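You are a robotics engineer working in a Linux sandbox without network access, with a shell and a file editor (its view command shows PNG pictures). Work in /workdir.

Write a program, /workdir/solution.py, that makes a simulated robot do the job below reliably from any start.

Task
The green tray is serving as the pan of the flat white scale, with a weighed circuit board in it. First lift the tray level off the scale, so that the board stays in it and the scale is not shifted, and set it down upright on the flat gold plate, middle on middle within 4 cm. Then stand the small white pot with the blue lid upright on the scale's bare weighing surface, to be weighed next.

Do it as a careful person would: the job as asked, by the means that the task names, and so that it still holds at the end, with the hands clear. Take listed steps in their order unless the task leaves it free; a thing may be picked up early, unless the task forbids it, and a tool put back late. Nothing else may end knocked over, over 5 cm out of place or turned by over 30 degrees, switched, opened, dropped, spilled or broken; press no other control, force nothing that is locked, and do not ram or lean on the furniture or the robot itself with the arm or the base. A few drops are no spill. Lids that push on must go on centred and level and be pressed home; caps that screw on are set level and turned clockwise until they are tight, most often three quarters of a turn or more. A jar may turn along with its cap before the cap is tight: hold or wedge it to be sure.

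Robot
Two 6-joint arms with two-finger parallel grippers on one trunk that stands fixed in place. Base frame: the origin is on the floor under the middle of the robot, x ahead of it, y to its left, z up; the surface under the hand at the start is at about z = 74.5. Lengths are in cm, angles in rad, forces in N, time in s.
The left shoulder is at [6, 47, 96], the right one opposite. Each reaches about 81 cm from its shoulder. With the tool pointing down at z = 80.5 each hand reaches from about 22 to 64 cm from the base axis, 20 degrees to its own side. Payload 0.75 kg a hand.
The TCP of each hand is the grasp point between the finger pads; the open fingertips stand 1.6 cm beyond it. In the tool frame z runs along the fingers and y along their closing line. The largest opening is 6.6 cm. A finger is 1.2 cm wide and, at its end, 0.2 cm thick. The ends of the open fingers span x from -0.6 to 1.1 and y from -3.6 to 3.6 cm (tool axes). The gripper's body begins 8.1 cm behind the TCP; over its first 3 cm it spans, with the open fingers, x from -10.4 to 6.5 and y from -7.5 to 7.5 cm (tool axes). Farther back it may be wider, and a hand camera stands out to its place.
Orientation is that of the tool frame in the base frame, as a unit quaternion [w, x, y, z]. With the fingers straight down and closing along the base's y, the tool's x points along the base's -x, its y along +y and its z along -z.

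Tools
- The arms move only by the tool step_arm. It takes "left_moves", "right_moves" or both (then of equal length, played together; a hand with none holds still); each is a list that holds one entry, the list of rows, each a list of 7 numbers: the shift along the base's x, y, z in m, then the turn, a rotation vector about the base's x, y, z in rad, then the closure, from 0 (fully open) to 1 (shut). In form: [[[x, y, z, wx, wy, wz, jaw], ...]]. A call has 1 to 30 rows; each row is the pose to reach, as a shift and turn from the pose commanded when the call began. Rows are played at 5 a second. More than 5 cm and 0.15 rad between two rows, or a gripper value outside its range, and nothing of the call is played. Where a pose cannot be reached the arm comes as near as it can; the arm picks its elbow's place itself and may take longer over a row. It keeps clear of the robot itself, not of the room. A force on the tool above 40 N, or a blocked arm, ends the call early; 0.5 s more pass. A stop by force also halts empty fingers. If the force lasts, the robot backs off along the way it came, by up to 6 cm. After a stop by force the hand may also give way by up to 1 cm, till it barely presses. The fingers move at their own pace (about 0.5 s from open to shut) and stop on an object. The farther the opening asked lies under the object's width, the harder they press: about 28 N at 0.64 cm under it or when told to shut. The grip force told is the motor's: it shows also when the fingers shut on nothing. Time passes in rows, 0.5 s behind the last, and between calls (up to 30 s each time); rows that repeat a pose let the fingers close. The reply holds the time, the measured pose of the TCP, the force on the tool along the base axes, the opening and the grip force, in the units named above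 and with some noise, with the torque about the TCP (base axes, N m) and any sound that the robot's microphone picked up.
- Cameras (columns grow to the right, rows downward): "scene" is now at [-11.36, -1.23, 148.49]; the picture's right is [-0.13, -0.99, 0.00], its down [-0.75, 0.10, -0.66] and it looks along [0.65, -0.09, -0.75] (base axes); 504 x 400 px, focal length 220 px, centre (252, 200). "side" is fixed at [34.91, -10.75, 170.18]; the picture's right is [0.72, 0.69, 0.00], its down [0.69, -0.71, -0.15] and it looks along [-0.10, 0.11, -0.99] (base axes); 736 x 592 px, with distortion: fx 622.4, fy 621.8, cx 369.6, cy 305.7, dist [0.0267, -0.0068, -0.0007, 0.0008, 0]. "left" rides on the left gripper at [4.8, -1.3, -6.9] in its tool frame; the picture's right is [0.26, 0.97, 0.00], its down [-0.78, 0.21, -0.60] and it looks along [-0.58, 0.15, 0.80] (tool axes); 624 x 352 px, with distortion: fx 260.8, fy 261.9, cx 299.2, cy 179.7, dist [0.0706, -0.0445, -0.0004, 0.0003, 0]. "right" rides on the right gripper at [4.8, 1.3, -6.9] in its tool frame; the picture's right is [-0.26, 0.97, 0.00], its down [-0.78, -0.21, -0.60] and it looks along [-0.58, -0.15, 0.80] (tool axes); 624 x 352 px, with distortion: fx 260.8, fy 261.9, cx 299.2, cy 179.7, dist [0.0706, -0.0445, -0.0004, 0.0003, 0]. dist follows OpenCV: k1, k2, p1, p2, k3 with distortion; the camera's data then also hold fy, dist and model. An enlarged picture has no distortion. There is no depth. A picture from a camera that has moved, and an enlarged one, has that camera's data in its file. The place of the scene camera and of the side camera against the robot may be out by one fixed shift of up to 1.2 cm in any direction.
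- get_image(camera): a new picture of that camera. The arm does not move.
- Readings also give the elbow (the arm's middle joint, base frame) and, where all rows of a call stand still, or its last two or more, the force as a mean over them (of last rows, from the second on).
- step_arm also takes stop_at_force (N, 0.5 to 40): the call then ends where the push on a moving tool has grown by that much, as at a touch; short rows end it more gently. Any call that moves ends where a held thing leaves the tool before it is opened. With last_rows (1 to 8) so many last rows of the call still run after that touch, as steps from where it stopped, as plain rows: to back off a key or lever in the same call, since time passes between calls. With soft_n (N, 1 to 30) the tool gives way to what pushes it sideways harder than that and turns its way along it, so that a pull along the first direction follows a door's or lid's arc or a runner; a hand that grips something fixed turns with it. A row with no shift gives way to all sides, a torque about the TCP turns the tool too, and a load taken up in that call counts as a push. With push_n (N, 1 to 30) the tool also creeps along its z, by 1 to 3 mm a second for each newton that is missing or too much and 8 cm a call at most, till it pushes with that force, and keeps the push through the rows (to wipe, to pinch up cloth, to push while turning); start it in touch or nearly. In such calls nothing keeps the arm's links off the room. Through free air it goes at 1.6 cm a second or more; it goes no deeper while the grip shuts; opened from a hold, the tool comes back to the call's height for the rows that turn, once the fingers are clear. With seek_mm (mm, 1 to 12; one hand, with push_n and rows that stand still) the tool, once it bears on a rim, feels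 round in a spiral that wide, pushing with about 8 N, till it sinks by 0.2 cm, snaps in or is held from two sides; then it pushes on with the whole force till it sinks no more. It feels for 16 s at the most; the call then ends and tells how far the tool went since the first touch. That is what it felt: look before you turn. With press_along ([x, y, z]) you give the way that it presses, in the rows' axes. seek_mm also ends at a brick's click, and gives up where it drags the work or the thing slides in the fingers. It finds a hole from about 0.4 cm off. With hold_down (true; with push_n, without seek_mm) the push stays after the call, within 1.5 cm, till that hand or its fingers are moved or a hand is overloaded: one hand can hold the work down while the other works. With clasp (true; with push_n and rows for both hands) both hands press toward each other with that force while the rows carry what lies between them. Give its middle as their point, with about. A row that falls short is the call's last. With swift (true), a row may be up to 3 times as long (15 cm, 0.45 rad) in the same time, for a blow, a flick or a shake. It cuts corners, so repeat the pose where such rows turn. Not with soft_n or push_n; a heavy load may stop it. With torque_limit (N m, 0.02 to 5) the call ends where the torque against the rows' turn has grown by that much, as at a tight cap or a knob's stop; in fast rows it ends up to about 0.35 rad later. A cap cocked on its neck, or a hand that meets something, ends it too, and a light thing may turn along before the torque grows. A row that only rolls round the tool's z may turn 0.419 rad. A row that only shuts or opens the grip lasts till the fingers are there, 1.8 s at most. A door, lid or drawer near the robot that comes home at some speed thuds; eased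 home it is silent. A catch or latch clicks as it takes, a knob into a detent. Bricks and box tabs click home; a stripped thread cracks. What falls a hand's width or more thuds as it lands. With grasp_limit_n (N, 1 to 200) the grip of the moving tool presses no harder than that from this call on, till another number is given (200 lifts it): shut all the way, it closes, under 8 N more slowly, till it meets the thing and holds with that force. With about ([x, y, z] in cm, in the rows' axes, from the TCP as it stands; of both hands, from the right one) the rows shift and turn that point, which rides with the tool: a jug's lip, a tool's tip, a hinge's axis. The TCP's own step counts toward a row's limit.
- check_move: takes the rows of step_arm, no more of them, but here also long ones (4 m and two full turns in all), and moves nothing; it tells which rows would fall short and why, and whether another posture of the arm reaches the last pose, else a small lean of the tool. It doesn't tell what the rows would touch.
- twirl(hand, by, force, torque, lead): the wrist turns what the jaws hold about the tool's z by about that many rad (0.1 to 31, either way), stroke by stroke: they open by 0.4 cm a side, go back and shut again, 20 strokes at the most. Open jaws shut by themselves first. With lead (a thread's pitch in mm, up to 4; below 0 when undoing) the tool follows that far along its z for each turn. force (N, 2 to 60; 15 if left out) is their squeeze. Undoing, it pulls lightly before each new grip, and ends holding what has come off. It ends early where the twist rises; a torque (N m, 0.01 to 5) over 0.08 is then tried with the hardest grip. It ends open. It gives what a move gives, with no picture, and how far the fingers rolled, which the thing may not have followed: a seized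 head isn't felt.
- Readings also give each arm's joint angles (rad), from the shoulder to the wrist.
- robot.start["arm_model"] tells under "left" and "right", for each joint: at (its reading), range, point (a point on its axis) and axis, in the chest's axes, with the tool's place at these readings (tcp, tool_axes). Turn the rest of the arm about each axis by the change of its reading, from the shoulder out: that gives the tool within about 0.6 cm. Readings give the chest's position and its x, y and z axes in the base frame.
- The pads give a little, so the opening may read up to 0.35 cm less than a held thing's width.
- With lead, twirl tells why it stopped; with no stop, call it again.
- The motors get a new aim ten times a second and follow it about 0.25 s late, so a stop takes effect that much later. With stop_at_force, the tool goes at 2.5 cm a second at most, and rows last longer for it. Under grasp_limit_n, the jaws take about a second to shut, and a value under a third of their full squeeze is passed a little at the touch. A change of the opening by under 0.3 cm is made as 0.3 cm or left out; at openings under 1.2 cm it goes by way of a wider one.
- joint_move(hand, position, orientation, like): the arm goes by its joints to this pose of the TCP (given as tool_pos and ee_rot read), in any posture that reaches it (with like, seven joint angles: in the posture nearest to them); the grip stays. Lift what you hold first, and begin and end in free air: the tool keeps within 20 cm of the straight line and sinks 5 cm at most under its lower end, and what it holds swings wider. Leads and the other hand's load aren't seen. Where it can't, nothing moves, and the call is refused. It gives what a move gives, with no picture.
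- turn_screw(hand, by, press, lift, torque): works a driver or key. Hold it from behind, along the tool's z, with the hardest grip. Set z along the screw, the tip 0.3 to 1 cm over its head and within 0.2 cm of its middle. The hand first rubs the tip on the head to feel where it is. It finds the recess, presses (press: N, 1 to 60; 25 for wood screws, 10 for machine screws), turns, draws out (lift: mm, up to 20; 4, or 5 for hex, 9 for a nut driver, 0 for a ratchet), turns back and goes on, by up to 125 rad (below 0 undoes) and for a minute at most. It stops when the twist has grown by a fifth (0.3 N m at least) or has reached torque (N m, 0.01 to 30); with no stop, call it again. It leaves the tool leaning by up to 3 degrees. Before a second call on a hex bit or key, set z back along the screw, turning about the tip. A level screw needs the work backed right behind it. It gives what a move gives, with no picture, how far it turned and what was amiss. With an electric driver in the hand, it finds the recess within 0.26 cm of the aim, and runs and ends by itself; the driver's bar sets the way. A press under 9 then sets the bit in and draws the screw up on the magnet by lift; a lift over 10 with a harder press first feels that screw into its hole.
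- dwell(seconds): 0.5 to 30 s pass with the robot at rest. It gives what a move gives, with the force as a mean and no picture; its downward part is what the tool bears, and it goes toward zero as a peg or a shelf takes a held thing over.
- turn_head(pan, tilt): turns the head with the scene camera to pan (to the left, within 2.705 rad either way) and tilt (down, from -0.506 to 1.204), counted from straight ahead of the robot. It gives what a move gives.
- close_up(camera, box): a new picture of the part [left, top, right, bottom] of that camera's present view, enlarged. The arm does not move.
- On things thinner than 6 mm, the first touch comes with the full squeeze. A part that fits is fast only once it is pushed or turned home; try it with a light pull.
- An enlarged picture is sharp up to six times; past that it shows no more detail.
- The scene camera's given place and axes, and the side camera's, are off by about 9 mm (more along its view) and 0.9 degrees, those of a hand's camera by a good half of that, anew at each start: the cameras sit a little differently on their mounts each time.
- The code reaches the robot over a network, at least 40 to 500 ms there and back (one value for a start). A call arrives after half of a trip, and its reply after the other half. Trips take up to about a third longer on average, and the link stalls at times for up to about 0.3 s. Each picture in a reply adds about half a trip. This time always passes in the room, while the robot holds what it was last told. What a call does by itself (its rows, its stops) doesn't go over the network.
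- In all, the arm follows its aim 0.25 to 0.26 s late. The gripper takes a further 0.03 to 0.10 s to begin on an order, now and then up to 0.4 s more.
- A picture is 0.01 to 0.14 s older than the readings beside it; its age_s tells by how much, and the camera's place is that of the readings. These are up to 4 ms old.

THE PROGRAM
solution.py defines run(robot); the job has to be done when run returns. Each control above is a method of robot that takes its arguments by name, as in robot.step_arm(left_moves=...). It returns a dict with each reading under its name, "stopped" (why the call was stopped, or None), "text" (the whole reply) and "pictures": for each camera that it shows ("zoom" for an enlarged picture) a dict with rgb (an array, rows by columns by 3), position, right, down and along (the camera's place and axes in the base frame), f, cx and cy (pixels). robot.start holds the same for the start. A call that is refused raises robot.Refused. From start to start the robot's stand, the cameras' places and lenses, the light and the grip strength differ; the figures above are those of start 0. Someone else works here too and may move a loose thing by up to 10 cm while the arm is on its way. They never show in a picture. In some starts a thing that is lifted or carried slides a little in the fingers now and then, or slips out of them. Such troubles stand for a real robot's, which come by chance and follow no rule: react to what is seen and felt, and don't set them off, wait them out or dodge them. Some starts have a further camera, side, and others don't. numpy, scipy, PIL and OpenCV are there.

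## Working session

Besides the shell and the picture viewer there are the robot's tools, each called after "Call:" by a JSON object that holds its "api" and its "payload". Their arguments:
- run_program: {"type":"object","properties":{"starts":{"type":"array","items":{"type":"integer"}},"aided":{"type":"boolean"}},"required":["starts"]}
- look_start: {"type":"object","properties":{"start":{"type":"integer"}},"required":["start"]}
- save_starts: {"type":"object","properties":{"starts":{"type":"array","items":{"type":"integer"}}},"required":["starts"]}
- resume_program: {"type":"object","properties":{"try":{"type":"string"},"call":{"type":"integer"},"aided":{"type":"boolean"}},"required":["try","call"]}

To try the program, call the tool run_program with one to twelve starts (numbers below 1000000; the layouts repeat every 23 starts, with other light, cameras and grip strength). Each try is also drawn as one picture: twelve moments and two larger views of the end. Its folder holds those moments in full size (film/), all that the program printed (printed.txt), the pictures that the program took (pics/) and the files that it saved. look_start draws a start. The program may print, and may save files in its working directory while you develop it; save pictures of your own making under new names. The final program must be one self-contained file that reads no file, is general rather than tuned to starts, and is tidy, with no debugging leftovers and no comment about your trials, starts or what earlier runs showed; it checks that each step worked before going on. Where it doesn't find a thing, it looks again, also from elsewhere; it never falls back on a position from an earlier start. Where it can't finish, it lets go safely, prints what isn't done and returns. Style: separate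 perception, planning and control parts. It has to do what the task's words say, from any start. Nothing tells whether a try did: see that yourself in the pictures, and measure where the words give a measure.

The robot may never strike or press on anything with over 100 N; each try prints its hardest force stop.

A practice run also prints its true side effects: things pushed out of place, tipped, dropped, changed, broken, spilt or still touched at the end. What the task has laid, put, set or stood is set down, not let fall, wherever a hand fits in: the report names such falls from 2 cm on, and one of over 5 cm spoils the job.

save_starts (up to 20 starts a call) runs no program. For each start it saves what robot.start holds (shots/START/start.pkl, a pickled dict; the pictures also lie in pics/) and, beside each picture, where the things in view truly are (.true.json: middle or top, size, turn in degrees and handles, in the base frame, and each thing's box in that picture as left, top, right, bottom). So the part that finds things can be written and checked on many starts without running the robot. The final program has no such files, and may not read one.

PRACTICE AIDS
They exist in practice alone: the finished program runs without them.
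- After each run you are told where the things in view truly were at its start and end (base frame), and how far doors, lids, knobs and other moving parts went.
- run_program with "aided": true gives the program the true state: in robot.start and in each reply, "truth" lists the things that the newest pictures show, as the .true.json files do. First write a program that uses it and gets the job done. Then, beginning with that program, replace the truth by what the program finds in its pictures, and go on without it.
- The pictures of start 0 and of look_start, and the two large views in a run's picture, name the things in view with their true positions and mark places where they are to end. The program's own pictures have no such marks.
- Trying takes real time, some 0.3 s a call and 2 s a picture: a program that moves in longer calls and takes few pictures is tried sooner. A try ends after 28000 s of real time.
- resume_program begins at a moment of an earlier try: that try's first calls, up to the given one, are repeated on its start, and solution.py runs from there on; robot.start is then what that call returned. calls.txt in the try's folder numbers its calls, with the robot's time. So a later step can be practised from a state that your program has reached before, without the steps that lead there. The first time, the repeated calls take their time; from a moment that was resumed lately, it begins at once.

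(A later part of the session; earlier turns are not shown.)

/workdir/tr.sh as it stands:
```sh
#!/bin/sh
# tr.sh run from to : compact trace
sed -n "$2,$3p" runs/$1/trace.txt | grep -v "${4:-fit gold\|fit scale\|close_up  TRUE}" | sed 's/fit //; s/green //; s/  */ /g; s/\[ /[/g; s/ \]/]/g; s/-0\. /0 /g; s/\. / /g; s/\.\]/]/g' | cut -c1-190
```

Call:
{"api": "run_program", "payload": {"starts": [24,25,32,33,22,23], "aided": true}}

```text
start 24: the program ran to its end; ended at 108 s after 134 calls; force stops 0; side effects: none; picture: runs/011_start24/film.png
truly, at the start (base frame, cm): green parts tray middle [42.0, 10.0, 78.8], turned -90.0 degrees; build plate middle [37.0, -11.0, 74.8], turned -90.0 degrees; parcel desiccant pot middle [37.0, 28.0, 76.9], turned -90.0 degrees; parts scale pan top [41.8, 10.0, 76.3], turned -90.0 degrees; parts scale middle [40.0, 10.0, 75.4], turned -90.0 degrees; desiccant pot lid middle [37.0, 28.0, 78.9], turned -90.0 degrees; parts scale tare button middle [31.4, 4.5, 76.4], slid to -0.0 (shut 0.0, open 0.2); circuit board middle [42.0, 10.0, 77.4], turned -90.0 degrees; small casing middle [59.0, 25.0, 76.8], turned -86.0 degrees; small casing middle [60.0, 15.0, 76.8], turned -99.0 degrees; prepared casing middle [59.0, 40.5, 76.8], turned 3.0 degrees
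truly, at the end (base frame, cm): green parts tray middle [39.1, -11.4, 77.2], turned -90.0 degrees; build plate middle [37.0, -11.0, 74.8], turned -90.0 degrees; parcel desiccant pot middle [41.0, 9.7, 78.7], turned -78.0 degrees; parts scale pan top [41.8, 10.0, 76.3], turned -90.0 degrees; parts scale middle [40.0, 10.0, 75.4], turned -90.0 degrees; desiccant pot lid middle [41.0, 9.7, 80.7], turned -78.0 degrees; circuit board middle [39.1, -11.4, 75.8], turned -90.0 degrees; sanding block middle [57.0, -40.0, 76.0], turned -5.0 degrees; parts scale tare button middle [31.4, 4.5, 76.4], slid to -0.0 (shut 0.0, open 0.2); prepared casing middle [59.0, 40.5, 76.8], turned 3.0 degrees; small casing middle [59.0, 25.0, 76.8], turned -86.0 degrees; rough large casing middle [60.2, -22.0, 78.5], turned 93.0 degrees; small casing middle [60.0, 15.0, 76.8], turned -99.0 degrees; prepared casing middle [58.5, 55.5, 76.8], turned -2.0 degrees; wiping cloth middle [60.4, -55.4, 74.8], its own corners [[55.0, -50.5, 74.6], [54.8, -51.0, 74.8], [55.1, -51.1, 75.0], [55.3, -50.6, 75.2]], 27% lying open
truly, parts that move: parts scale tare button slides from 0 (shut) to 2 (open) mm: -0 at the start, -0 to -0 on the way, -0 at the end; press power switch turns from -12 (shut) to 12 (open) degrees: -12 at the start, -12 to -12 on the way, -12 at the end; first brass insert of the right prepared casing slides from 0 (shut) to 5 (open) mm: 0 at the start, 0 to 0 on the way, 0 at the end
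PRANK lay [0, (0, 0)]
PRANK laid
Done: the tray is on the gold plate and the pot stands on the scale.

start 25: the program ran to its end; ended at 113 s after 135 calls; force stops 0; side effects: none; picture: runs/011_start25/film.png
truly, at the start (base frame, cm): green parts tray middle [37.0, 5.0, 78.8], turned -90.0 degrees; build plate middle [32.0, -16.0, 74.8], turned -90.0 degrees; parcel desiccant pot middle [32.0, 23.0, 76.9], turned -90.0 degrees; parts scale pan top [36.8, 5.0, 76.3], turned -90.0 degrees; parts scale middle [35.0, 5.0, 75.4], turned -90.0 degrees; desiccant pot lid middle [32.0, 23.0, 78.9], turned -90.0 degrees; parts scale tare button middle [26.4, -0.5, 76.4], slid to -0.0 (shut 0.0, open 0.2); circuit board middle [37.0, 5.0, 77.4], turned -90.0 degrees; small casing middle [54.0, 20.0, 76.8], turned -86.0 degrees; small casing middle [55.0, 10.0, 76.8], turned -99.0 degrees; rough large casing middle [55.2, -27.0, 78.5], turned 93.0 degrees; vented lid middle [53.0, -0.5, 74.7], turned -97.0 degrees; vented lid middle [56.0, -9.5, 74.7], turned -101.0 degrees; prepared casing middle [54.0, 35.5, 76.8], turned 3.0 degrees; first brass insert of the right prepared casing middle [56.0, 39.6, 76.0], slid to 0.0 (shut 0.0, open 0.5); vented lid middle [71.0, 21.0, 79.2], turned -2.0 degrees
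truly, at the end (base frame, cm): green parts tray middle [33.9, -16.2, 77.2], turned -90.0 degrees; build plate middle [32.0, -16.0, 74.8], turned -90.0 degrees; parcel desiccant pot middle [37.6, 5.5, 78.7], turned -71.0 degrees; parts scale pan top [36.8, 5.0, 76.3], turned -90.0 degrees; parts scale middle [35.0, 5.0, 75.4], turned -90.0 degrees; circuit board middle [33.9, -16.3, 75.8], turned -90.0 degrees; rough large casing middle [55.2, -27.0, 78.5], turned 93.0 degrees; prepared casing middle [54.0, 35.5, 76.8], turned 3.0 degrees; sanding block middle [52.0, -45.0, 76.0], turned -5.0 degrees; desiccant pot lid middle [37.6, 5.5, 80.7], turned -71.0 degrees; small casing middle [54.0, 20.0, 76.8], turned -86.0 degrees; prepared casing middle [53.5, 50.5, 76.8], turned -2.0 degrees; parts scale tare button middle [26.4, -0.5, 76.4], slid to -0.0 (shut 0.0, open 0.2); small casing middle [55.0, 10.0, 76.8], turned -99.0 degrees; vented lid middle [56.0, -9.5, 74.7], turned -101.0 degrees; wiping cloth middle [55.4, -60.4, 74.8], its own corners [[50.0, -55.5, 74.6], [49.8, -56.0, 74.8], [50.1, -56.1, 75.0], [50.3, -55.6, 75.2]], 27% lying open
truly, parts that move: parts scale tare button slides from 0 (shut) to 2 (open) mm: -0 at the start, -0 to -0 on the way, -0 at the end; first brass insert of the right prepared casing slides from 0 (shut) to 5 (open) mm: 0 at the start, 0 to 0 on the way, 0 at the end
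PRANK lay [180, (2, -3)]
PRANK laid
Done: the tray is on the gold plate and the pot stands on the scale.

start 32: the program ran to its end; ended at 245 s after 264 calls; force stops 0; side effects: desiccant pot tipped; picture: runs/011_start32/film.png
truly, at the start (base frame, cm): green parts tray middle [42.0, 10.0, 78.8], turned -90.0 degrees; build plate middle [37.0, -11.0, 74.8], turned -90.0 degrees; parcel desiccant pot middle [37.0, 28.0, 76.9], turned -90.0 degrees; parts scale pan top [41.8, 10.0, 76.3], turned -90.0 degrees; parts scale middle [40.0, 10.0, 75.4], turned -90.0 degrees; desiccant pot lid middle [37.0, 28.0, 78.9], turned -90.0 degrees; parts scale tare button middle [31.4, 4.5, 76.4], slid to -0.0 (shut 0.0, open 0.2); prepared casing middle [59.0, 40.5, 76.8], turned 3.0 degrees; circuit board middle [42.0, 10.0, 77.4], turned -90.0 degrees; small casing middle [59.0, 25.0, 76.8], turned -86.0 degrees; prepared casing middle [58.5, 55.5, 76.8], turned -2.0 degrees; small casing middle [60.0, 15.0, 76.8], turned -99.0 degrees; vented lid middle [58.0, 4.5, 74.7], turned -97.0 degrees; vented lid middle [61.0, -4.5, 74.7], turned -101.0 degrees; rough large casing middle [60.2, -22.0, 78.5], turned 93.0 degrees; press power switch middle [75.5, 38.7, 79.0], turned to -12.0 degrees (shut -12.0, open 12.0)
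truly, at the end (base frame, cm): green parts tray middle [39.1, -11.5, 77.2], turned -90.0 degrees; build plate middle [37.0, -11.0, 74.8], turned -90.0 degrees; parcel desiccant pot middle [27.5, 54.2, 77.0], turned 118.0 degrees; parts scale pan top [41.8, 10.0, 76.3], turned -90.0 degrees; parts scale middle [40.0, 10.0, 75.4], turned -90.0 degrees; desiccant pot lid middle [29.4, 53.9, 76.7], turned 118.0 degrees; circuit board middle [39.0, -11.4, 75.8], turned -90.0 degrees; sanding block middle [57.0, -40.0, 76.0], turned -5.0 degrees; prepared casing middle [59.0, 40.5, 76.8], turned 3.0 degrees; parts scale tare button middle [31.4, 4.5, 76.4], slid to -0.0 (shut 0.0, open 0.2); small casing middle [59.0, 25.0, 76.8], turned -86.0 degrees; rough large casing middle [60.2, -22.0, 78.5], turned 93.0 degrees; prepared casing middle [58.5, 55.5, 76.8], turned -2.0 degrees; small casing middle [60.0, 15.0, 76.8], turned -99.0 degrees; wiping cloth middle [60.4, -55.4, 74.8], its own corners [[55.0, -50.5, 74.6], [54.8, -51.0, 74.8], [55.1, -51.1, 75.0], [55.3, -50.6, 75.2]], 27% lying open
truly, parts that move: parts scale tare button slides from 0 (shut) to 2 (open) mm: -0 at the start, -0 to -0 on the way, -0 at the end; press power switch turns from -12 (shut) to 12 (open) degrees: -12 at the start, -12 to -12 on the way, -12 at the end; printer power switch turns from -12 (shut) to 12 (open) degrees: -12 at the start, -12 to -12 on the way, -12 at the end; printer door turns from 0 (shut) to 98 (open) degrees: 0 at the start, 0 to 0 on the way, 0 at the end
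PRANK lay [60, (0, 0)]
PRANK laid
Looking again: the pot is no longer where it was.
Looking again: the pot is not to be seen from the hand.
Looking again: the pot is no longer where it was.
Looking again: the pot is no longer where it was.
Looking again: the pot is no longer where it was.
Looking again: the pot is not to be seen.
Looking again: the pot is not to be seen.
Looking again: the pot is not to be seen.
Looking again: the pot is not to be seen.
Not done: setting the pot on the scale.

start 33: the program ran to its end; ended at 222 s after 169 calls; force stops 0; side effects: none; picture: runs/011_start33/film.png
truly, at the start (base frame, cm): green parts tray middle [37.0, 5.0, 78.8], turned -90.0 degrees; build plate middle [32.0, -16.0, 74.8], turned -90.0 degrees; parcel desiccant pot middle [32.0, 23.0, 76.9], turned -90.0 degrees; parts scale pan top [36.8, 5.0, 76.3], turned -90.0 degrees; parts scale middle [35.0, 5.0, 75.4], turned -90.0 degrees; desiccant pot lid middle [32.0, 23.0, 78.9], turned -90.0 degrees; small casing middle [54.0, 20.0, 76.8], turned -86.0 degrees; parts scale tare button middle [26.4, -0.5, 76.4], slid to -0.0 (shut 0.0, open 0.2); prepared casing middle [54.0, 35.5, 76.8], turned 3.0 degrees; circuit board middle [37.0, 5.0, 77.4], turned -90.0 degrees; small casing middle [55.0, 10.0, 76.8], turned -99.0 degrees; prepared casing middle [53.5, 50.5, 76.8], turned -2.0 degrees; vented lid middle [53.0, -0.5, 74.7], turned -97.0 degrees; vented lid middle [71.0, 21.0, 79.2], turned -2.0 degrees; press power switch middle [70.5, 33.7, 79.0], turned to -12.0 degrees (shut -12.0, open 12.0); finished small casing middle [71.0, 21.0, 76.8], turned -2.0 degrees
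truly, at the end (base frame, cm): green parts tray middle [33.7, -16.1, 77.2], turned -90.0 degrees; build plate middle [32.0, -16.0, 74.8], turned -90.0 degrees; parcel desiccant pot middle [37.7, 5.0, 78.7], turned -89.0 degrees; parts scale pan top [36.8, 5.0, 76.3], turned -90.0 degrees; parts scale middle [35.0, 5.0, 75.4], turned -90.0 degrees; circuit board middle [33.7, -15.8, 75.8], turned -90.0 degrees; rough large casing middle [55.2, -27.0, 78.5], turned 93.0 degrees; prepared casing middle [54.0, 35.5, 76.8], turned 3.0 degrees; sanding block middle [52.0, -45.0, 76.0], turned -5.0 degrees; desiccant pot lid middle [37.7, 5.0, 80.7], turned -89.0 degrees; small casing middle [54.0, 20.0, 76.8], turned -86.0 degrees; prepared casing middle [53.5, 50.5, 76.8], turned -2.0 degrees; parts scale tare button middle [26.4, -0.5, 76.4], slid to -0.0 (shut 0.0, open 0.2); small casing middle [55.0, 10.0, 76.8], turned -99.0 degrees; vented lid middle [56.0, -9.5, 74.7], turned -101.0 degrees
truly, parts that move: parts scale tare button slides from 0 (shut) to 2 (open) mm: -0 at the start, -0 to -0 on the way, -0 at the end; press power switch turns from -12 (shut) to 12 (open) degrees: -12 at the start, -12 to -12 on the way, -12 at the end
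PRANK layon [-100, (0, 0)]
Looking again: the green tray has slid too far in the fingers.
PRANK laid
Done: the tray is on the gold plate and the pot stands on the scale.

start 22: the program ran to its end; ended at 86 s after 112 calls; force stops 0; side effects: none; picture: runs/011_start22/film.png
truly, at the start (base frame, cm): green parts tray middle [37.0, 5.0, 78.8], turned -90.0 degrees; build plate middle [32.0, -16.0, 74.8], turned -90.0 degrees; parcel desiccant pot middle [32.0, 23.0, 76.9], turned -90.0 degrees; parts scale pan top [36.8, 5.0, 76.3], turned -90.0 degrees; parts scale middle [35.0, 5.0, 75.4], turned -90.0 degrees; desiccant pot lid middle [32.0, 23.0, 78.9], turned -90.0 degrees; parts scale tare button middle [26.4, -0.5, 76.4], slid to -0.0 (shut 0.0, open 0.2); prepared casing middle [54.0, 35.5, 76.8], turned 3.0 degrees; small casing middle [54.0, 20.0, 76.8], turned -86.0 degrees; circuit board middle [37.0, 5.0, 77.4], turned -90.0 degrees; small casing middle [55.0, 10.0, 76.8], turned -99.0 degrees; prepared casing middle [53.5, 50.5, 76.8], turned -2.0 degrees; press power switch middle [70.5, 33.7, 79.0], turned to -12.0 degrees (shut -12.0, open 12.0); soldering iron cord middle [79.3, 38.6, 99.9]; vented lid middle [71.0, 21.0, 79.2], turned -2.0 degrees; finished small casing middle [71.0, 21.0, 76.8], turned -2.0 degrees
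truly, at the end (base frame, cm): green parts tray middle [33.9, -16.0, 77.2], turned -90.0 degrees; build plate middle [32.0, -16.0, 74.8], turned -90.0 degrees; parcel desiccant pot middle [37.0, 3.6, 78.7], turned -94.0 degrees; parts scale pan top [36.8, 5.0, 76.3], turned -90.0 degrees; parts scale middle [35.0, 5.0, 75.4], turned -90.0 degrees; circuit board middle [33.9, -16.1, 75.8], turned -90.0 degrees; rough large casing middle [55.2, -27.0, 78.5], turned 93.0 degrees; sanding block middle [52.0, -45.0, 76.0], turned -5.0 degrees; prepared casing middle [54.0, 35.5, 76.8], turned 3.0 degrees; prepared casing middle [53.5, 50.5, 76.8], turned -2.0 degrees; small casing middle [54.0, 20.0, 76.8], turned -86.0 degrees; desiccant pot lid middle [37.0, 3.6, 80.7], turned -94.0 degrees; parts scale tare button middle [26.4, -0.5, 76.4], slid to -0.0 (shut 0.0, open 0.2); vented lid middle [56.0, -9.5, 74.7], turned -101.0 degrees; small casing middle [55.0, 10.0, 76.8], turned -99.0 degrees; wiping cloth middle [55.4, -60.4, 74.8], its own corners [[50.0, -55.5, 74.6], [49.8, -56.0, 74.8], [50.1, -56.1, 75.0], [50.3, -55.6, 75.2]], 27% lying open
truly, parts that move: parts scale tare button slides from 0 (shut) to 2 (open) mm: -0 at the start, -0 to -0 on the way, -0 at the end; press power switch turns from -12 (shut) to 12 (open) degrees: -12 at the start, -12 to -12 on the way, -12 at the end
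PRANK layon [170, (0, 0)]
Looking again: the pot is no longer where it was.
Done: the tray is on the gold plate and the pot stands on the scale.

start 23: the program ran to its end; ended at 447 s after 366 calls; force stops 0; side effects: desiccant pot tipped; picture: runs/011_start23/film.png
truly, at the start (base frame, cm): green parts tray middle [42.0, 5.0, 78.8], turned -90.0 degrees; build plate middle [37.0, -16.0, 74.8], turned -90.0 degrees; parcel desiccant pot middle [37.0, 23.0, 76.9], turned -90.0 degrees; parts scale pan top [41.8, 5.0, 76.3], turned -90.0 degrees; parts scale middle [40.0, 5.0, 75.4], turned -90.0 degrees; parts scale tare button middle [31.4, -0.5, 76.4], slid to -0.0 (shut 0.0, open 0.2); circuit board middle [42.0, 5.0, 77.4], turned -90.0 degrees; desiccant pot lid middle [37.0, 23.0, 78.9], turned -90.0 degrees; vented lid middle [58.0, -0.5, 74.7], turned -97.0 degrees; vented lid middle [61.0, -9.5, 74.7], turned -101.0 degrees; rough large casing middle [60.1, -27.1, 78.5], turned 93.0 degrees; small casing middle [60.0, 10.0, 76.8], turned -99.0 degrees; small casing middle [59.0, 20.0, 76.8], turned -86.0 degrees; prepared casing middle [59.0, 35.5, 76.8], turned 3.0 degrees
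truly, at the end (base frame, cm): green parts tray middle [39.5, -15.0, 77.2], turned -90.0 degrees; build plate middle [37.0, -16.0, 74.8], turned -90.0 degrees; parcel desiccant pot middle [35.7, 17.0, 77.0], turned 67.0 degrees; parts scale pan top [41.7, 5.1, 76.3], turned -90.0 degrees; parts scale middle [39.9, 5.1, 75.4], turned -90.0 degrees; desiccant pot lid middle [37.4, 16.0, 76.7], turned 67.0 degrees; circuit board middle [39.5, -15.2, 75.8], turned -91.0 degrees; prepared casing middle [59.0, 35.5, 76.8], turned 3.0 degrees; rough large casing middle [60.1, -27.1, 78.5], turned 93.0 degrees; small casing middle [59.0, 20.0, 76.8], turned -86.0 degrees; sanding block middle [57.0, -45.0, 76.0], turned -5.0 degrees; prepared casing middle [58.5, 50.5, 76.8], turned -2.0 degrees; parts scale tare button middle [31.3, -0.4, 76.4], slid to -0.0 (shut 0.0, open 0.2); small casing middle [60.0, 10.0, 76.8], turned -99.0 degrees
truly, parts that move: parts scale tare button slides from 0 (shut) to 2 (open) mm: -0 at the start, -0 to -0 on the way, -0 at the end; top tool cabinet drawer slides from 0 (shut) to 335 (open) mm: 0 at the start, 0 to 0 on the way, 0 at the end
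PRANK lay [-45, (0, 0)]
PRANK laid
Looking again: the pot did not get between the fingers.
Looking again: the green tray has slid too far in the fingers.
Looking again: the pot did not get between the fingers.
Looking again: the pot did not get between the fingers.
Not done: setting the pot on the scale.
```

```bash
cd /workdir && n=$(grep -n "PRANK laid" runs/011_start32/trace.txt | cut -d: -f1); ./tr.sh 011_start32 $((n-4)) 3000 "fit gold\|fit scale\|fit green\|fit pot zoom" | head -70; grep -c . runs/011_start32/trace.txt
```

```text
 77.3 l by [0 0 -0.4] [0 0 0] -> [39.0, 32.41, 79.26] [26.9 57.8 100.1] F[-10 2 12] w4.22 g16.2 
 78.4 l by [0 0 0.7] [0 0 0] -> [38.99, 32.4, 79.26] [27 57.8 100.1] F[5 1 2] w4.22 g15.5 TRUE pot [37.6, 30.7, 77.7] y-28 t64 z74.3
 79.9 l by [0 0 0] [0 0 0] -> [38.98, 32.4, 79.26] [27 57.8 100.1] F[-1 0 2] w6.59 g0.1 TRUE pot [29.0, 41.8, 77.0] y-70 t97 z73.1
 81.8 l by [4.7 2.2 3.8] [0 0 0] -> [43.59, 34.45, 83.18] [26.8 57.8 100.1] F[-20 2 4] w6.59 g0.1 TRUE pot [27.4, 53.8, 77.0] y99 t97 z73.4
PRANK laid
 83.1 l by [0 0 5.3] [0 0 0] -> [43.28, 34.6, 86.88] [29.1 59.1 100] F[1 0 -8] w6.59 g0.1 TRUE pot [27.5, 54.3, 77.0] y123 t97 z73.8
 88.6 l by [-14 -0.1 10.6] [-30 -56 -97] -> [30.01, 34.4, 98.86] [-0.7 6.2 1.8] F[14 -5 4] w6.59 g0.1 TRUE pot [27.5, 54.2, 77.0] y118 t97 z73.7
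 98.0 r by [25.3 -21.5 -8.9] [18 19 -87] -> [54.98, -55.41, 90.04] [18 18.4 -87.6] F[-22 7 -2] w6.59 g0.1 
Looking again: the pot is no longer where it was.
102.9 r by [-25 21.4 8.5] [-18 -18 88] -> [30.44, -34.1, 98.51] [0.3 1.3 -0.3] F[14 6 1] w6.59 g0.0 
 turn_head 
 turn_head 
119.6 r by [-22 -37 -14.9] [6 -48 16] -> [17.24, -56.46, 90.31] [4.5 -28.9 9.2] F[3 6 5] w6.59 g0.1 right hand out of reach, approached as far as the arm can:row 10 (row 10: the arm would me
120.5 r by [-8.8 -14.6 -6.7] [2 -18 6] -> [17.19, -56.51, 90.27] [4.6 -29 9] F[4 6 5] w6.59 g0.0 right hand out of reach, approached as far as the arm can:row 1 (row 1: the arm would meet th
121.4 r by [-8.8 -14.6 -6.7] [2 -18 6] -> [17.19, -56.5, 90.27] [4.6 -29 9] F[5 6 5] w6.59 g0.0 right hand out of reach, approached as far as the arm can:row 1 (row 1: the arm would meet the
 fingers hand #67 [-0.06 0.25 -0.62] r[0.1 0 -0.1] s0.88 h0.00
 pot hand #67 [21.53 -65.89 79.47] r[129.9 14.6 -112.1] s0.25 h0.00
 pot hand #67 [25.31 -66.35 79.63] r[128.5 16.6 -111.1] s0.12 h0.00
 pot hand #67 [22.48 -63.39 78.49] r[132.8 13.9 -110.4] s0.31 h0.00
 pot hand #67 [21.28 -65.72 80.28] r[134.7 14.8 -108.1] s0.31 h0.00
 pot hand #67 [19.29 -67.02 79.83] r[127.6 18.3 -109.8] s0.00 h0.00
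 pot hand #67 [22.54 -69.96 79.84] r[127.9 17.7 -110.3] s0.15 h0.00
 pot hand #67 [22.06 -66.73 78.59] r[129 13.2 -114.6] s0.25 h0.00
Looking again: the pot is not to be seen from the hand.
125.2 r by [12.8 22.5 8.2] [-5 29 -9] -> [29.69, -34.32, 98.1] [-0.2 0.5 0.7] F[-9 -7 -7] w6.59 g0.0 
133.9 r by [26.2 -19.4 -8.8] [22 24 -84] -> [55.74, -53.38, 88.99] [21.6 24 -83.5] F[-18 7 -1] w6.59 g0.1 
Looking again: the pot is no longer where it was.
138.7 r by [-25.7 19.4 9.5] [-22 -24 84] -> [30.56, -34.01, 98.44] [0.3 1.3 -0.2] F[12 5 0] w6.59 g0.0 
150.5 r by [24.4 -18.8 -9] [28 17 -115] -> [54.34, -52.8, 89.55] [27.5 16.8 -115.3] F[-5 2 3] w6.59 g0.1 
Looking again: the pot is no longer where it was.
156.5 r by [-24.3 18.8 9] [-28 -17 115] -> [30.48, -34.05, 98.41] [0.3 1.6 -0.2] F[12 5 1] w6.59 g0.0 
165.1 r by [20.3 -25.5 -13.8] [22 -37 60] -> [50.27, -59.38, 84.76] [23.3 -35.6 60] F[-14 9 3] w6.59 g0.0 
167.4 r by [-1.8 -3.8 4.9] [0 0 0] -> [48.35, -62.96, 87.93] [25.4 -35.1 59.2] F[-1 1 -8] w6.59 g0.0 
Looking again: the pot is no longer where it was.
171.3 r by [-18.4 29 10.6] [-25 35 -59] -> [30.19, -34.58, 100.4] [-2.6 0.7 2.1] F[-10 -6 -7] w6.59 g0.1 
 turn_head 
 turn_head 
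 turn_head 
Looking again: the pot is not to be seen.
 turn_head 
 turn_head 
 turn_head 
Looking again: the pot is not to be seen.
 turn_head 
 turn_head 
 turn_head 
Looking again: the pot is not to be seen.
 turn_head 
 turn_head 
 turn_head 
Looking again: the pot is not to be seen.
Not done: setting the pot on the scale.
942
```

```bash
cd /workdir && n=$(grep -n "PRANK laid" runs/011_start23/trace.txt | cut -d: -f1); ./tr.sh 011_start23 $((n-2)) 3000 "fit gold\|fit scale\|fit green\|fit pot zoom" | head -90
```

```text
 99.8 l by [0 0 0] [0 0 0] -> [40.24, 19.58, 78.65] [-22.7 44 -76] F[-7 4 1] w6.61 g0.1 TRUE pot [35.7, 16.9, 77.0] y67 t97 z73.1
101.5 l by [4.5 -1 4.5] [0 0 0] -> [43.03, 18.91, 81.56] [-22.7 44.4 -76.1] F[-20 12 4] w6.61 g0.1 left hand out of reach, approached as far as the arm can:row 4 (row 4: joint 2, 5 at its en
PRANK laid
102.8 l by [0 0 9] [0 0 0] -> [42.71, 19.16, 83.35] [-22.8 45.2 -75.8] F[30 -18 -7] w6.61 g0.1 left hand out of reach, approached as far as the arm can:row 2 (row 2: joint 5 at its end (1 is
103.8 l by [0.3 -0.2 7.2] [0 -1 -0] -> [42.66, 19.22, 84.29] [-22.7 45.2 -75.8] F[30 -18 -6] w6.61 g0.2 left hand out of reach, approached as far as the arm can:row 1 (row 1: joint 5 at its 
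104.9 l by [0.4 -0.3 6.3] [0 -1 0] -> [42.59, 19.27, 85.08] [-22.7 45 -75.8] F[33 -19 -4] w6.61 g0.1 left hand out of reach, approached as far as the arm can:row 1 (row 1: joint 5 at its end
109.6 l by [-12.7 15.6 14.5] [23 -45 76] -> [30.48, 34.59, 101.23] [2.5 -0.6 -0.8] F[13 -5 1] w6.61 g0.2 
 turn_head 
126.7 l by [6.8 -19.1 -12.2] [4 25 -27] -> [36.88, 15.87, 88.92] [6.1 23.8 -28.3] F[-16 16 -1] w6.61 g0.0 
 pot hand #55 [33.51 17.01 76.41] r[25.9 96.5 -22.6] s0.93 h0.00
129.7 l by [1.8 -1 -8.6] [0 0 -0] -> [38.34, 14.88, 80.4] [6.3 24.4 -29.1] F[-18 16 3] w6.61 g0.1 
 pot hand #56 [33.02 17.19 77.31] r[25.5 95.2 -22.9] s0.95 h0.02
 pot hand #57 [33 17.2 77.32] r[25.4 95.3 -23] s0.94 h0.01
133.0 l by [-0.9 0.8 -3.2] [0 0 0] -> [37.95, 15.31, 77.89] [5.6 23.3 -28.9] F[16 -13 10] w6.59 g0.0 
134.4 l by [-0.5 0.4 -0.7] [1 1 -0] -> [37.93, 15.33, 77.88] [5.5 23.1 -28.8] F[14 -13 13] w6.61 g0.2 
135.9 l by [-0.5 0.4 -0.7] [1 1 -0] -> [37.91, 15.38, 77.9] [5.4 23 -28.3] F[15 -13 17] w6.61 g0.1 TRUE scale [40.0, 5.0, 75.5] y-90 t0 z74.5
138.0 l by [2.3 -1.2 5.9] [0 0 0] -> [38.77, 15.13, 81.59] [7.7 26.3 -28.8] F[-19 17 2] w6.61 g0.0 TRUE scale [40.0, 5.0, 75.4] y-90 t0 z74.5
Looking again: the pot did not get between the fingers.
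139.6 l by [0 0 7.9] [0 0 0] -> [38.7, 15.33, 87.77] [8.9 28.1 -28.6] F[-4 4 -8] w6.61 g0.0 
142.5 l by [-8.1 19.5 10.7] [-9 -28 29] -> [31.1, 34.44, 100.34] [-0.2 -1.9 -0.3] F[12 -8 5] w6.61 g0.0 
147.3 r by [4.2 6.3 -9.8] [5 0 1] -> [34.6, -25.91, 89.93] [9.6 -4.5 2.5] F[-7 -5 3] w6.61 g0.0 
150.4 r by [4.7 1.7 -7.1] [-4 2 0] -> [39.12, -24.16, 82.76] [5.5 -2.1 3.2] F[-11 -8 3] w3.4 g0.1 
153.9 r by [0.1 0.5 -4.7] [0 0 -0] -> [39.58, -23.58, 78.18] [5.5 -2.5 2.8] F[-1 -1 5] w3.4 g0.0 
155.2 r by [-0.4 -0.1 -0.2] [0 0 -0] -> [39.22, -23.59, 77.95] [5.6 -2.1 2.3] F[5 2 2] w3.4 g0.0 
157.5 r by [0 0 0] [0 0 0] -> [39.18, -23.6, 77.92] [5.6 -2.1 2.3] F[0 -1 2] w0.23 g24.5 grasp_limit_n=200 TRUE tray [39.0, -16.0, 77.2] y-90 t1 z74.6
160.4 r by [0 0 4.5] [0 1 -0] -> [38.43, -23.94, 80.91] [4.4 1.3 2.2] F[-2 -1 -11] w0.23 g24.9 TRUE tray [38.2, -16.3, 79.9] y-91 t4 z76.7
 close_up TRUE tray [38.2, -16.2, 80.0] y-91 t4 z76.7
162.3 r by [0 -0.1 0.6] [2 -3 1] -> [38.74, -23.8, 81.84] [6.2 -1.7 2.9] F[13 9 -7] w0.23 g24.9 TRUE tray [38.5, -16.1, 81.0] y-90 t0 z78.5
165.4 r by [0.4 0.2 -2.8] [1 0 0] -> [39.4, -23.4, 80.28] [8 -2.8 3.3] F[-1 0 4] w0.23 g25.1 TRUE tray [39.1, -15.7, 79.7] y-90 t2 z76.9
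167.3 r by [0 0 -0.4] [0 0 0] -> [39.4, -23.41, 79.88] [8 -2.6 3.2] F[-2 -1 4] w0.23 g25.3 TRUE tray [39.2, -15.7, 79.3] y-90 t2 z76.5
168.6 r by [0 0 -0.4] [0 0 0] -> [39.44, -23.4, 79.52] [8 -2.8 3.3] F[-1 0 5] w0.23 g25.6 TRUE tray [39.2, -15.7, 79.0] y-90 t2 z76.1
169.9 r by [0 0 -0.4] [0 0 0] -> [39.5, -23.38, 79.11] [7.9 -2.9 3.3] F[0 0 5] w0.23 g25.6 TRUE tray [39.3, -15.7, 78.6] y-90 t2 z75.7
171.2 r by [0 0 -0.4] [0 0 0] -> [39.51, -23.38, 78.79] [7.9 -2.9 3.3] F[0 1 6] w0.23 g24.6 TRUE tray [39.3, -15.7, 78.2] y-90 t2 z75.4
172.4 r by [0 0 -0.4] [0 0 0] -> [39.55, -23.4, 78.37] [8 -2.9 3.2] F[0 1 4] w0.23 g24.9 TRUE tray [39.3, -15.7, 77.8] y-90 t2 z75.0
173.7 r by [0 0 -0.4] [0 0 0] -> [39.57, -23.37, 78.07] [8 -2.9 3.2] F[0 0 7] w0.23 g24.3 TRUE tray [39.3, -15.7, 77.5] y-90 t1 z74.8
175.0 r by [0 0 -0.4] [0 0 0] -> [39.63, -23.34, 77.93] [8.3 -3.1 3.2] F[-2 -1 12] w0.23 g24.7 TRUE tray [39.4, -15.6, 77.4] y-90 t1 z74.6
176.2 r by [0 0 0.7] [0 0 0] -> [39.63, -23.34, 77.94] [8.3 -3.1 3.1] F[2 1 0] w0.23 g25.3 
177.9 r by [0 0 0] [0 0 0] -> [39.58, -23.38, 77.93] [8.1 -3 3.2] F[4 1 -2] w3.44 g0.0 TRUE tray [39.4, -15.6, 77.2] y-90 t1 z74.6
180.2 r by [-0.2 -1.2 7.5] [0 0 0] -> [38.82, -24.69, 84.2] [7.5 -0.8 3.1] F[0 1 -10] w3.44 g0.0 
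181.9 r by [0 0 7.4] [0 0 0] -> [39.15, -24.65, 91.58] [7.5 -0.8 3.1] F[-1 0 -9] w3.44 g0.0 
184.2 r by [-9.7 -7.4 9.1] [-8 -1 -1] -> [30.05, -31.72, 101.83] [0.1 -2.7 2.3] F[11 5 2] w6.61 g0.0 
188.2 r by [4.4 7 -9.8] [5 1 0] -> [33.84, -25.17, 92.33] [5.2 -2.2 2.1] F[-10 -8 -1] w6.61 g0.1 
191.5 r by [5.8 1.4 -9.7] [0 0 0] -> [39.46, -23.76, 82.6] [5.5 -2.5 2.5] F[-10 -6 2] w3.4 g0.0 
194.9 r by [0.2 0.5 -4.7] [0 0 0] -> [39.94, -23.27, 78.0] [5.4 -2.9 2.5] F[-6 -5 5] w3.4 g0.0 
197.4 r by [0 0 0] [0 0 0] -> [39.98, -23.2, 77.93] [5.5 -2.9 2.8] F[-11 -8 4] w0.23 g24.9 grasp_limit_n=200 
200.3 r by [0 0 4.5] [0 1 -1] -> [39.37, -23.49, 80.85] [4.4 0.2 2.4] F[-2 -1 -11] w0.23 g25.1 TRUE tray [38.8, -15.8, 79.9] y-90 t4 z76.6
202.2 r by [-0.1 -0.1 0.7] [2 -3 0] -> [39.64, -23.34, 81.77] [6.5 -2.6 2.5] F[13 10 -7] w0.23 g25.1 TRUE tray [39.1, -15.7, 81.0] y-90 t0 z78.5
205.3 r by [-0.2 -0.3 -2.8] [0 0 1] -> [39.84, -23.34, 80.48] [7.7 -4.1 3.2] F[2 2 5] w0.23 g24.8 TRUE tray [39.3, -15.7, 79.9] y-90 t2 z77.0
 close_up TRUE tray [39.3, -15.7, 79.8] y-90 t2 z77.0
207.2 r by [0 0 -0.4] [0 0 0] -> [39.84, -23.35, 80.04] [7.7 -4.1 3.2] F[2 0 4] w0.23 g24.7 TRUE tray [39.3, -15.7, 79.4] y-90 t2 z76.6
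208.4 r by [0 0 -0.4] [0 0 0] -> [39.89, -23.37, 79.65] [7.8 -4.4 3.2] F[3 2 5] w0.23 g24.8 TRUE tray [39.4, -15.7, 79.0] y-90 t2 z76.1
209.7 r by [0 0 -0.4] [0 0 0] -> [39.92, -23.37, 79.31] [7.8 -4.5 3.3] F[3 2 4] w0.23 g25.3 TRUE tray [39.4, -15.7, 78.6] y-90 t2 z75.8
211.0 r by [0 0 -0.4] [0 0 0] -> [39.92, -23.38, 78.87] [7.8 -4.5 3.2] F[3 1 4] w0.23 g24.7 TRUE tray [39.4, -15.7, 78.2] y-90 t2 z75.3
212.4 r by [0 0 -0.4] [0 0 0] -> [39.91, -23.36, 78.48] [7.8 -4.5 3.2] F[2 2 5] w0.23 g24.8 TRUE tray [39.4, -15.7, 77.8] y-90 t2 z74.9
213.7 r by [0 0 -0.4] [0 0 0] -> [39.94, -23.33, 78.2] [7.9 -4.6 3.3] F[2 2 7] w0.23 g24.8 TRUE tray [39.4, -15.7, 77.6] y-90 t2 z74.7
214.9 r by [0 0 -0.4] [0 0 0] -> [39.98, -23.31, 77.94] [8 -4.8 3.2] F[2 2 10] w0.23 g25.3 TRUE tray [39.4, -15.7, 77.3] y-90 t1 z74.6
216.2 r by [0 0 -0.4] [0 0 0] -> [40.02, -23.28, 77.92] [8.1 -4.9 3.2] F[-3 -2 17] w0.23 g24.8 TRUE tray [39.5, -15.6, 77.3] y-90 t1 z74.6
217.5 r by [0 0 0.7] [0 0 0] -> [40.03, -23.27, 77.94] [8.1 -4.9 3.2] F[0 -1 4] w0.23 g24.6 
219.1 r by [0 0 0] [0 0 0] -> [39.98, -23.3, 77.91] [8.1 -4.8 3.2] F[-2 -1 3] w3.44 g0.0 TRUE tray [39.5, -15.6, 77.2] y-90 t1 z74.6
221.4 r by [-0.3 -1.1 7.5] [0 0 0] -> [39.0, -24.68, 83.92] [6.9 -2.8 3.3] F[-2 1 -11] w3.44 g0.1 
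223.1 r by [0 0 7.5] [0 0 0] -> [39.26, -24.58, 91.39] [6.9 -2.8 3.3] F[-1 1 -10] w3.44 g0.1 
225.4 r by [-9.8 -7.5 9] [-7 1 -1] -> [30.22, -31.85, 101.49] [0.3 -2.9 2.6] F[12 7 2] w6.61 g0.0 
229.4 r by [4.5 7.1 -9.7] [5 0 0] -> [34.02, -25.27, 92.0] [5.4 -2.9 2.1] F[-10 -8 0] w6.61 g0.0 
232.5 r by [5.7 1.5 -9.3] [0 0 0] -> [39.54, -23.61, 82.71] [5.2 -2.9 2.8] F[-11 -6 4] w3.4 g0.0 
236.0 r by [0.2 0.4 -4.7] [0 0 0] -> [40.07, -22.95, 78.11] [6.3 -3.1 3.2] F[-2 0 6] w3.4 g0.1 
237.3 r by [-0.3 -0.3 -0.1] [-1 0 -0] -> [40.06, -23.19, 78.0] [5.6 -3.2 2.8] F[0 0 3] w3.4 g0.0 
239.6 r by [0 0 0] [0 0 0] -> [40.02, -23.23, 77.98] [5.6 -3.1 2.9] F[0 -1 4] w0.23 g24.9 grasp_limit_n=200 
242.5 r by [0 0 4.5] [0 1 -1] -> [39.14, -23.68, 80.75] [3.9 0.5 2.2] F[0 1 -12] w0.23 g24.7 TRUE tray [38.7, -16.0, 79.7] y-91 t4 z76.4
244.6 r by [0 -0.1 0.9] [2 -2 1] -> [39.43, -23.52, 81.98] [6.3 -2.3 2.5] F[13 10 -7] w0.23 g25.1 TRUE tray [39.0, -15.8, 81.2] y-90 t0 z78.6
247.7 r by [0 -0.1 -3.1] [1 0 1] -> [39.82, -23.41, 80.43] [7.7 -4 3.2] F[2 2 4] w0.23 g24.6 TRUE tray [39.3, -15.7, 79.8] y-90 t2 z76.9
 close_up TRUE tray [39.3, -15.7, 79.7] y-90 t2 z76.9
249.6 r by [0 0 -0.4] [0 0 0] -> [39.83, -23.46, 80.03] [7.7 -4 3.2] F[2 2 5] w0.23 g25.1 TRUE tray [39.3, -15.8, 79.4] y-90 t2 z76.5
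250.9 r by [0 0 -0.4] [0 0 0] -> [39.77, -23.5, 79.57] [7.7 -3.9 3.2] F[2 1 4] w0.23 g25.0 TRUE tray [39.3, -15.8, 78.9] y-90 t2 z76.0
252.2 r by [0 0 -0.4] [0 0 0] -> [39.79, -23.49, 79.17] [7.6 -3.9 3.2] F[0 1 5] w0.23 g25.0 TRUE tray [39.3, -15.8, 78.5] y-90 t2 z75.7
253.5 r by [0 0 -0.4] [0 0 0] -> [39.85, -23.45, 78.78] [7.7 -4 3.2] F[2 2 4] w0.23 g24.5 TRUE tray [39.4, -15.8, 78.1] y-90 t2 z75.2
254.8 r by [0 0 -0.4] [0 0 0] -> [39.84, -23.45, 78.34] [7.7 -3.9 3.2] F[2 2 5] w0.23 g24.3 TRUE tray [39.4, -15.8, 77.6] y-90 t2 z74.8
256.0 r by [0 0 -0.4] [0 0 0] -> [39.87, -23.44, 78.11] [7.8 -4.1 3.1] F[3 1 7] w0.23 g24.9 TRUE tray [39.4, -15.8, 77.4] y-90 t1 z74.8
257.4 r by [0 0 -0.4] [0 0 0] -> [39.95, -23.39, 77.98] [8 -4.4 3.1] F[1 -1 14] w0.23 g25.1 TRUE tray [39.5, -15.7, 77.3] y-90 t1 z74.6
258.9 r by [0 0 0.7] [0 0 0] -> [39.95, -23.4, 78.0] [8 -4.4 3.1] F[4 2 0] w0.23 g24.7 
260.5 r by [0 0 0] [0 0 0] -> [39.9, -23.43, 77.98] [7.9 -4.2 3.1] F[4 3 1] w3.44 g0.0 TRUE tray [39.5, -15.7, 77.2] y-90 t1 z74.6
262.8 r by [-0.3 -1.1 7.5] [0 0 0] -> [39.01, -24.9, 84.19] [7.1 -2.3 3.4] F[-2 0 -9] w3.44 g0.1 
264.5 r by [0 0 7.3] [0 0 0] -> [39.28, -24.74, 91.41] [7.1 -2.3 3.3] F[-1 0 -9] w3.44 g0.1 
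266.8 r by [-9.8 -7.3 9.1] [-8 0 -1] -> [30.22, -31.7, 101.62] [-0.1 -3.1 2.6] F[12 8 2] w6.61 g0.1 
270.8 r by [4.4 6.9 -9.8] [6 0 0] -> [34.0, -25.34, 92.23] [5.6 -3.3 2.3] F[-6 -5 2] w6.61 g0.2 
274.1 r by [5.7 1.4 -9.6] [0 0 0] -> [39.43, -23.88, 82.58] [5.5 -2.8 2.4] F[-11 -6 4] w3.4 g0.0 
277.6 r by [0.3 0.5 -4.7] [0 0 0] -> [39.94, -23.5, 77.96] [5.5 -2.8 2.2] F[-9 -8 5] w3.4 g0.2 
279.9 r by [0 0 0] [0 0 0] -> [39.96, -23.35, 77.96] [5.7 -2.8 2.8] F[-4 -3 5] w0.23 g24.9 grasp_limit_n=200 
282.8 r by [0 0 4.5] [0 1 -0] -> [39.47, -23.51, 80.72] [4.5 0.2 2.4] F[-1 0 -11] w0.23 g24.9 TRUE tray [39.0, -15.8, 79.7] y-90 t4 z76.5
 close_up TRUE tray [39.0, -15.8, 79.8] y-90 t4 z76.5
285.0 r by [-0.1 -0.1 0.8] [2 -3 0] -> [39.75, -23.36, 81.94] [6.4 -2.9 2.9] F[13 10 -7] w0.23 g25.2 TRUE tray [39.3, -15.7, 81.1] y-90 t0 z78.6
```

```bash
cd /workdir && n=$(grep -n "^109.6" runs/011_start23/trace.txt | cut -d: -f1); m=$(grep -n "^147.3" runs/011_start23/trace.txt | cut -d: -f1); ./tr.sh 011_start23 $n $m "^1[0-9][0-9]\.[0-9] l" | awk '{k=$1 $2 $3 $4; if ($1=="pot" && $2=="zoom") {c[$3]++; if (c[$3]>2 && $(NF-1)<"s0.56") next}; print}'; echo; n=$(grep -n "^ 88.6" runs/011_start32/trace.txt | cut -d: -f1); ./tr.sh 011_start32 $n 3000 "by \[" | awk '{if ($1=="pot" && $(NF-1)<"s0.60") next; print}' | head -70
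```

```text
 tray zoom #41 [38.93 -17.04 73.39] r[0.2 1.2 0.1] s0.95 h0.00
 gold plate zoom #42 [38.92 -17 73.43] r[0.1 0.9 -0.3] s0.86 h0.41
 pot zoom #45 [18.04 -67.53 74.85] r[0.3 1.7 -91.6] s0.20 h0.17
 pot zoom #45 [18.04 -67.61 74.82] r[-0.1 1 -91] s0.21 h0.17
 pot zoom #46 [53.74 -55.53 73.99] r[1.7 1.3 -81.8] s0.28 h0.64
 pot zoom #46 [53.73 -55.59 74.01] r[0.9 0.7 -81.7] s0.27 h0.64
 scale zoom #47 [40.2 4.03 73.18] r[0.1 0.9 -0.3] s1.00 h0.00
 turn_head 
 pot zoom #50 [54.84 -54.87 73.95] r[-1.7 4.2 3.1] s0.27 h0.00
 pot zoom #50 [54.9 -54.87 74.01] r[-2.3 3 3] s0.24 h0.00
 pot zoom #50 [56.16 -51.68 78.67] r[92.4 45.7 -97.9] s0.72 h0.00
 pot zoom #51 [35.28 14.53 74.23] r[-2.7 -4.6 -36.6] s0.33 h0.11
 pot zoom #51 [35.04 14.75 74.3] r[-0.1 -1.3 -36.2] s0.31 h0.11
 pot zoom #51 [30.84 15.06 79.18] r[2.6 101.1 -2.1] s0.58 h0.00
 pot zoom #51 [39.96 12.96 76.5] r[-104.7 26.7 113.4] s0.62 h0.02
 pot zoom #51 [36.68 16.98 73.35] r[24.9 22.1 -116.9] s0.57 h0.01
 pot zoom #51 [35.96 17.29 73.58] r[23.6 26.7 -85.5] s0.60 h0.01
 pot zoom #51 [35.45 17.28 73.87] r[25.2 25.9 -59.8] s0.61 h0.02
 pot zoom #51 [32.91 17.04 77.45] r[24.6 97 -22.1] s1.00 h0.01
 scale zoom #53 [40.2 4.04 73.14] r[-0.2 0.9 -0.3] s1.00 h0.00
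 pot zoom #54 [32.91 17.05 77.45] r[25.3 96.8 -21.5] s0.99 h0.02
 pot hand #55 [33.51 17.01 76.41] r[25.9 96.5 -22.6] s0.93 h0.00
 pot hand #56 [33.02 17.19 77.31] r[25.5 95.2 -22.9] s0.95 h0.02
 pot hand #57 [33 17.2 77.32] r[25.4 95.3 -23] s0.94 h0.01
Looking again: the pot did not get between the fingers.
 tray zoom #59 [39.73 -17.46 72.45] r[0.4 -0.6 0.6] s0.92 h0.00
 gold plate zoom #61 [38.87 -16.97 73.56] r[-0.2 0.8 -0.3] s0.86 h0.41
147.3 r by [4.2 6.3 -9.8] [5 0 1] -> [34.6, -25.91, 89.93] [9.6 -4.5 2.5] F[-7 -5 3] w6.61 g0.0 

 tray zoom #40 [39.05 -11.34 75.91] r[-0.4 0.6 -1.2] s0.95 h0.00
 gold plate zoom #41 [38.96 -10.84 75.86] r[-0.3 0.1 -0.7] s0.86 h0.41
 pot zoom #44 [55.2 -50.3 78.76] r[66.2 69 -70.3] s0.84 h0.42
 scale zoom #46 [40.36 10.19 75.5] r[-0.3 0 -0.6] s1.00 h0.00
Looking again: the pot is no longer where it was.
 tray zoom #49 [39.05 -11.34 75.91] r[-0.4 0.6 -1.1] s0.96 h0.00
 gold plate zoom #50 [38.96 -10.84 75.86] r[-0.3 0.1 -0.7] s0.86 h0.41
 scale zoom #55 [40.36 10.19 75.5] r[-0.3 0 -0.6] s1.00 h0.00
 turn_head 
 scale zoom #59 [40.25 10.16 75.73] r[-0.1 -0.1 -0.6] s1.00 h0.00
 turn_head 
 pot zoom #62 [57.27 -47.72 78.78] r[89.9 56.5 -85.8] s0.68 h0.00
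 pot zoom #62 [55.35 -46.48 78.64] r[69.7 72 -67.1] s0.64 h0.00
 pot zoom #63 [22.29 -67.02 79.83] r[128.1 20.4 -110.7] s0.69 h0.36
 scale zoom #65 [40.58 10.12 75.21] r[-0.5 0 -0.6] s1.00 h0.00
 fingers hand #67 [-0.06 0.25 -0.62] r[0.1 0 -0.1] s0.88 h0.00
Looking again: the pot is not to be seen from the hand.
 tray zoom #69 [39.17 -11.47 75.81] r[-0.6 0.7 -1.1] s0.97 h0.00
 gold plate zoom #71 [39.08 -10.97 75.78] r[-0.4 0.3 -0.6] s0.86 h0.41
 pot zoom #74 [56.17 -53.37 73.92] r[-16.4 18.8 88.1] s0.60 h0.33
 pot zoom #74 [55.4 -55.29 78.89] r[-72.1 66.8 73] s0.80 h0.38
 pot zoom #74 [57.98 -55.44 78.53] r[-96.1 59.6 80.6] s0.65 h0.37
 pot zoom #74 [57.08 -50.12 74.34] r[28 17.1 -117.7] s0.63 h0.37
 pot zoom #74 [55.37 -47.56 78.5] r[68.1 73.6 -64.6] s0.94 h0.39
 pot zoom #74 [54.05 -47.7 78.92] r[56.7 88.7 -47.7] s0.77 h0.43
 scale zoom #75 [40.58 10.11 75.21] r[-0.5 0 -0.6] s1.00 h0.00
Looking again: the pot is no longer where it was.
 tray zoom #78 [39.18 -11.47 75.81] r[-0.6 0.7 -1.1] s0.98 h0.00
 gold plate zoom #79 [39.08 -10.97 75.78] r[-0.4 0.3 -0.6] s0.86 h0.41
 pot zoom #82 [57.72 -47.65 78.46] r[90.8 54.5 -88.6] s0.63 h0.00
 scale zoom #85 [40.58 10.11 75.21] r[-0.5 0 -0.6] s1.00 h0.00
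Looking again: the pot is no longer where it was.
 tray zoom #88 [39.17 -11.47 75.81] r[-0.6 0.7 -1.1] s0.97 h0.00
 gold plate zoom #89 [39.08 -10.97 75.78] r[-0.4 0.3 -0.7] s0.86 h0.41
 pot zoom #92 [57.11 -47.22 79] r[90 54.9 -88] s0.65 h0.00
 scale zoom #94 [40.58 10.11 75.21] r[-0.5 0 -0.6] s1.00 h0.00
Looking again: the pot is no longer where it was.
 tray zoom #97 [39.18 -11.47 75.81] r[-0.6 0.7 -1.1] s0.96 h0.00
 gold plate zoom #98 [39.08 -10.97 75.78] r[-0.4 0.3 -0.6] s0.86 h0.41
 scale zoom #103 [40.58 10.11 75.21] r[-0.5 0 -0.6] s1.00 h0.00
 scale hand #106 [39.95 11.41 74.29] r[0.3 -0.2 -0.6] s1.00 h0.00
 scale hand #106 [70.49 10.41 74.48] r[0 0 1.3] s0.17 h0.38
 scale hand #106 [14.76 25.76 74.57] r[0.1 0 -90.5] s0.55 h0.58
 scale zoom #107 [39.95 11.41 74.33] r[0.3 -0.1 -0.6] s1.00 h0.00
 turn_head 
 scale zoom #113 [40.37 10.2 75.49] r[-0.3 0 -0.6] s1.00 h0.00
 turn_head 
 scale zoom #117 [40.24 10.15 75.73] r[-0.1 -0.1 -0.6] s1.00 h0.00
 turn_head 
Looking again: the pot is not to be seen.
 tray zoom #120 [39.17 -11.46 75.81] r[-0.6 0.7 -1.1] s0.97 h0.00
 gold plate zoom #122 [39.07 -10.96 75.78] r[-0.5 0.3 -0.7] s0.86 h0.41
 scale zoom #128 [40.56 10.12 75.23] r[-0.5 0 -0.6] s1.00 h0.00
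 scale hand #131 [39.95 11.41 74.28] r[0.3 -0.2 -0.6] s1.00 h0.00
 scale hand #131 [70.49 10.41 74.48] r[0 0 1.4] s0.17 h0.38
 scale hand #131 [14.76 26.17 74.69] r[0.1 0 -90.5] s0.57 h0.57
 scale zoom #132 [39.95 11.41 74.33] r[0.3 -0.1 -0.6] s1.00 h0.00
 turn_head 
 scale zoom #138 [40.36 10.2 75.51] r[-0.3 0 -0.6] s1.00 h0.00
 turn_head 
 scale zoom #142 [40.27 10.17 75.72] r[-0.1 -0.1 -0.6] s1.00 h0.00
 turn_head 
Looking again: the pot is not to be seen.
 tray zoom #145 [39.16 -11.45 75.81] r[-0.6 0.7 -1.1] s0.97 h0.00
 gold plate zoom #147 [39.08 -10.96 75.78] r[-0.5 0.2 -0.7] s0.86 h0.41
 scale zoom #153 [40.57 10.12 75.22] r[-0.5 0 -0.6] s1.00 h0.00
 scale hand #156 [39.95 11.41 74.28] r[0.3 -0.2 -0.6] s1.00 h0.00
 scale hand #156 [70.49 10.41 74.48] r[0 0 1.3] s0.17 h0.38
 scale hand #156 [14.78 26.83 74.44] r[0 0 -90.6] s0.60 h0.55
 scale zoom #157 [39.95 11.41 74.33] r[0.3 -0.2 -0.6] s1.00 h0.00
```

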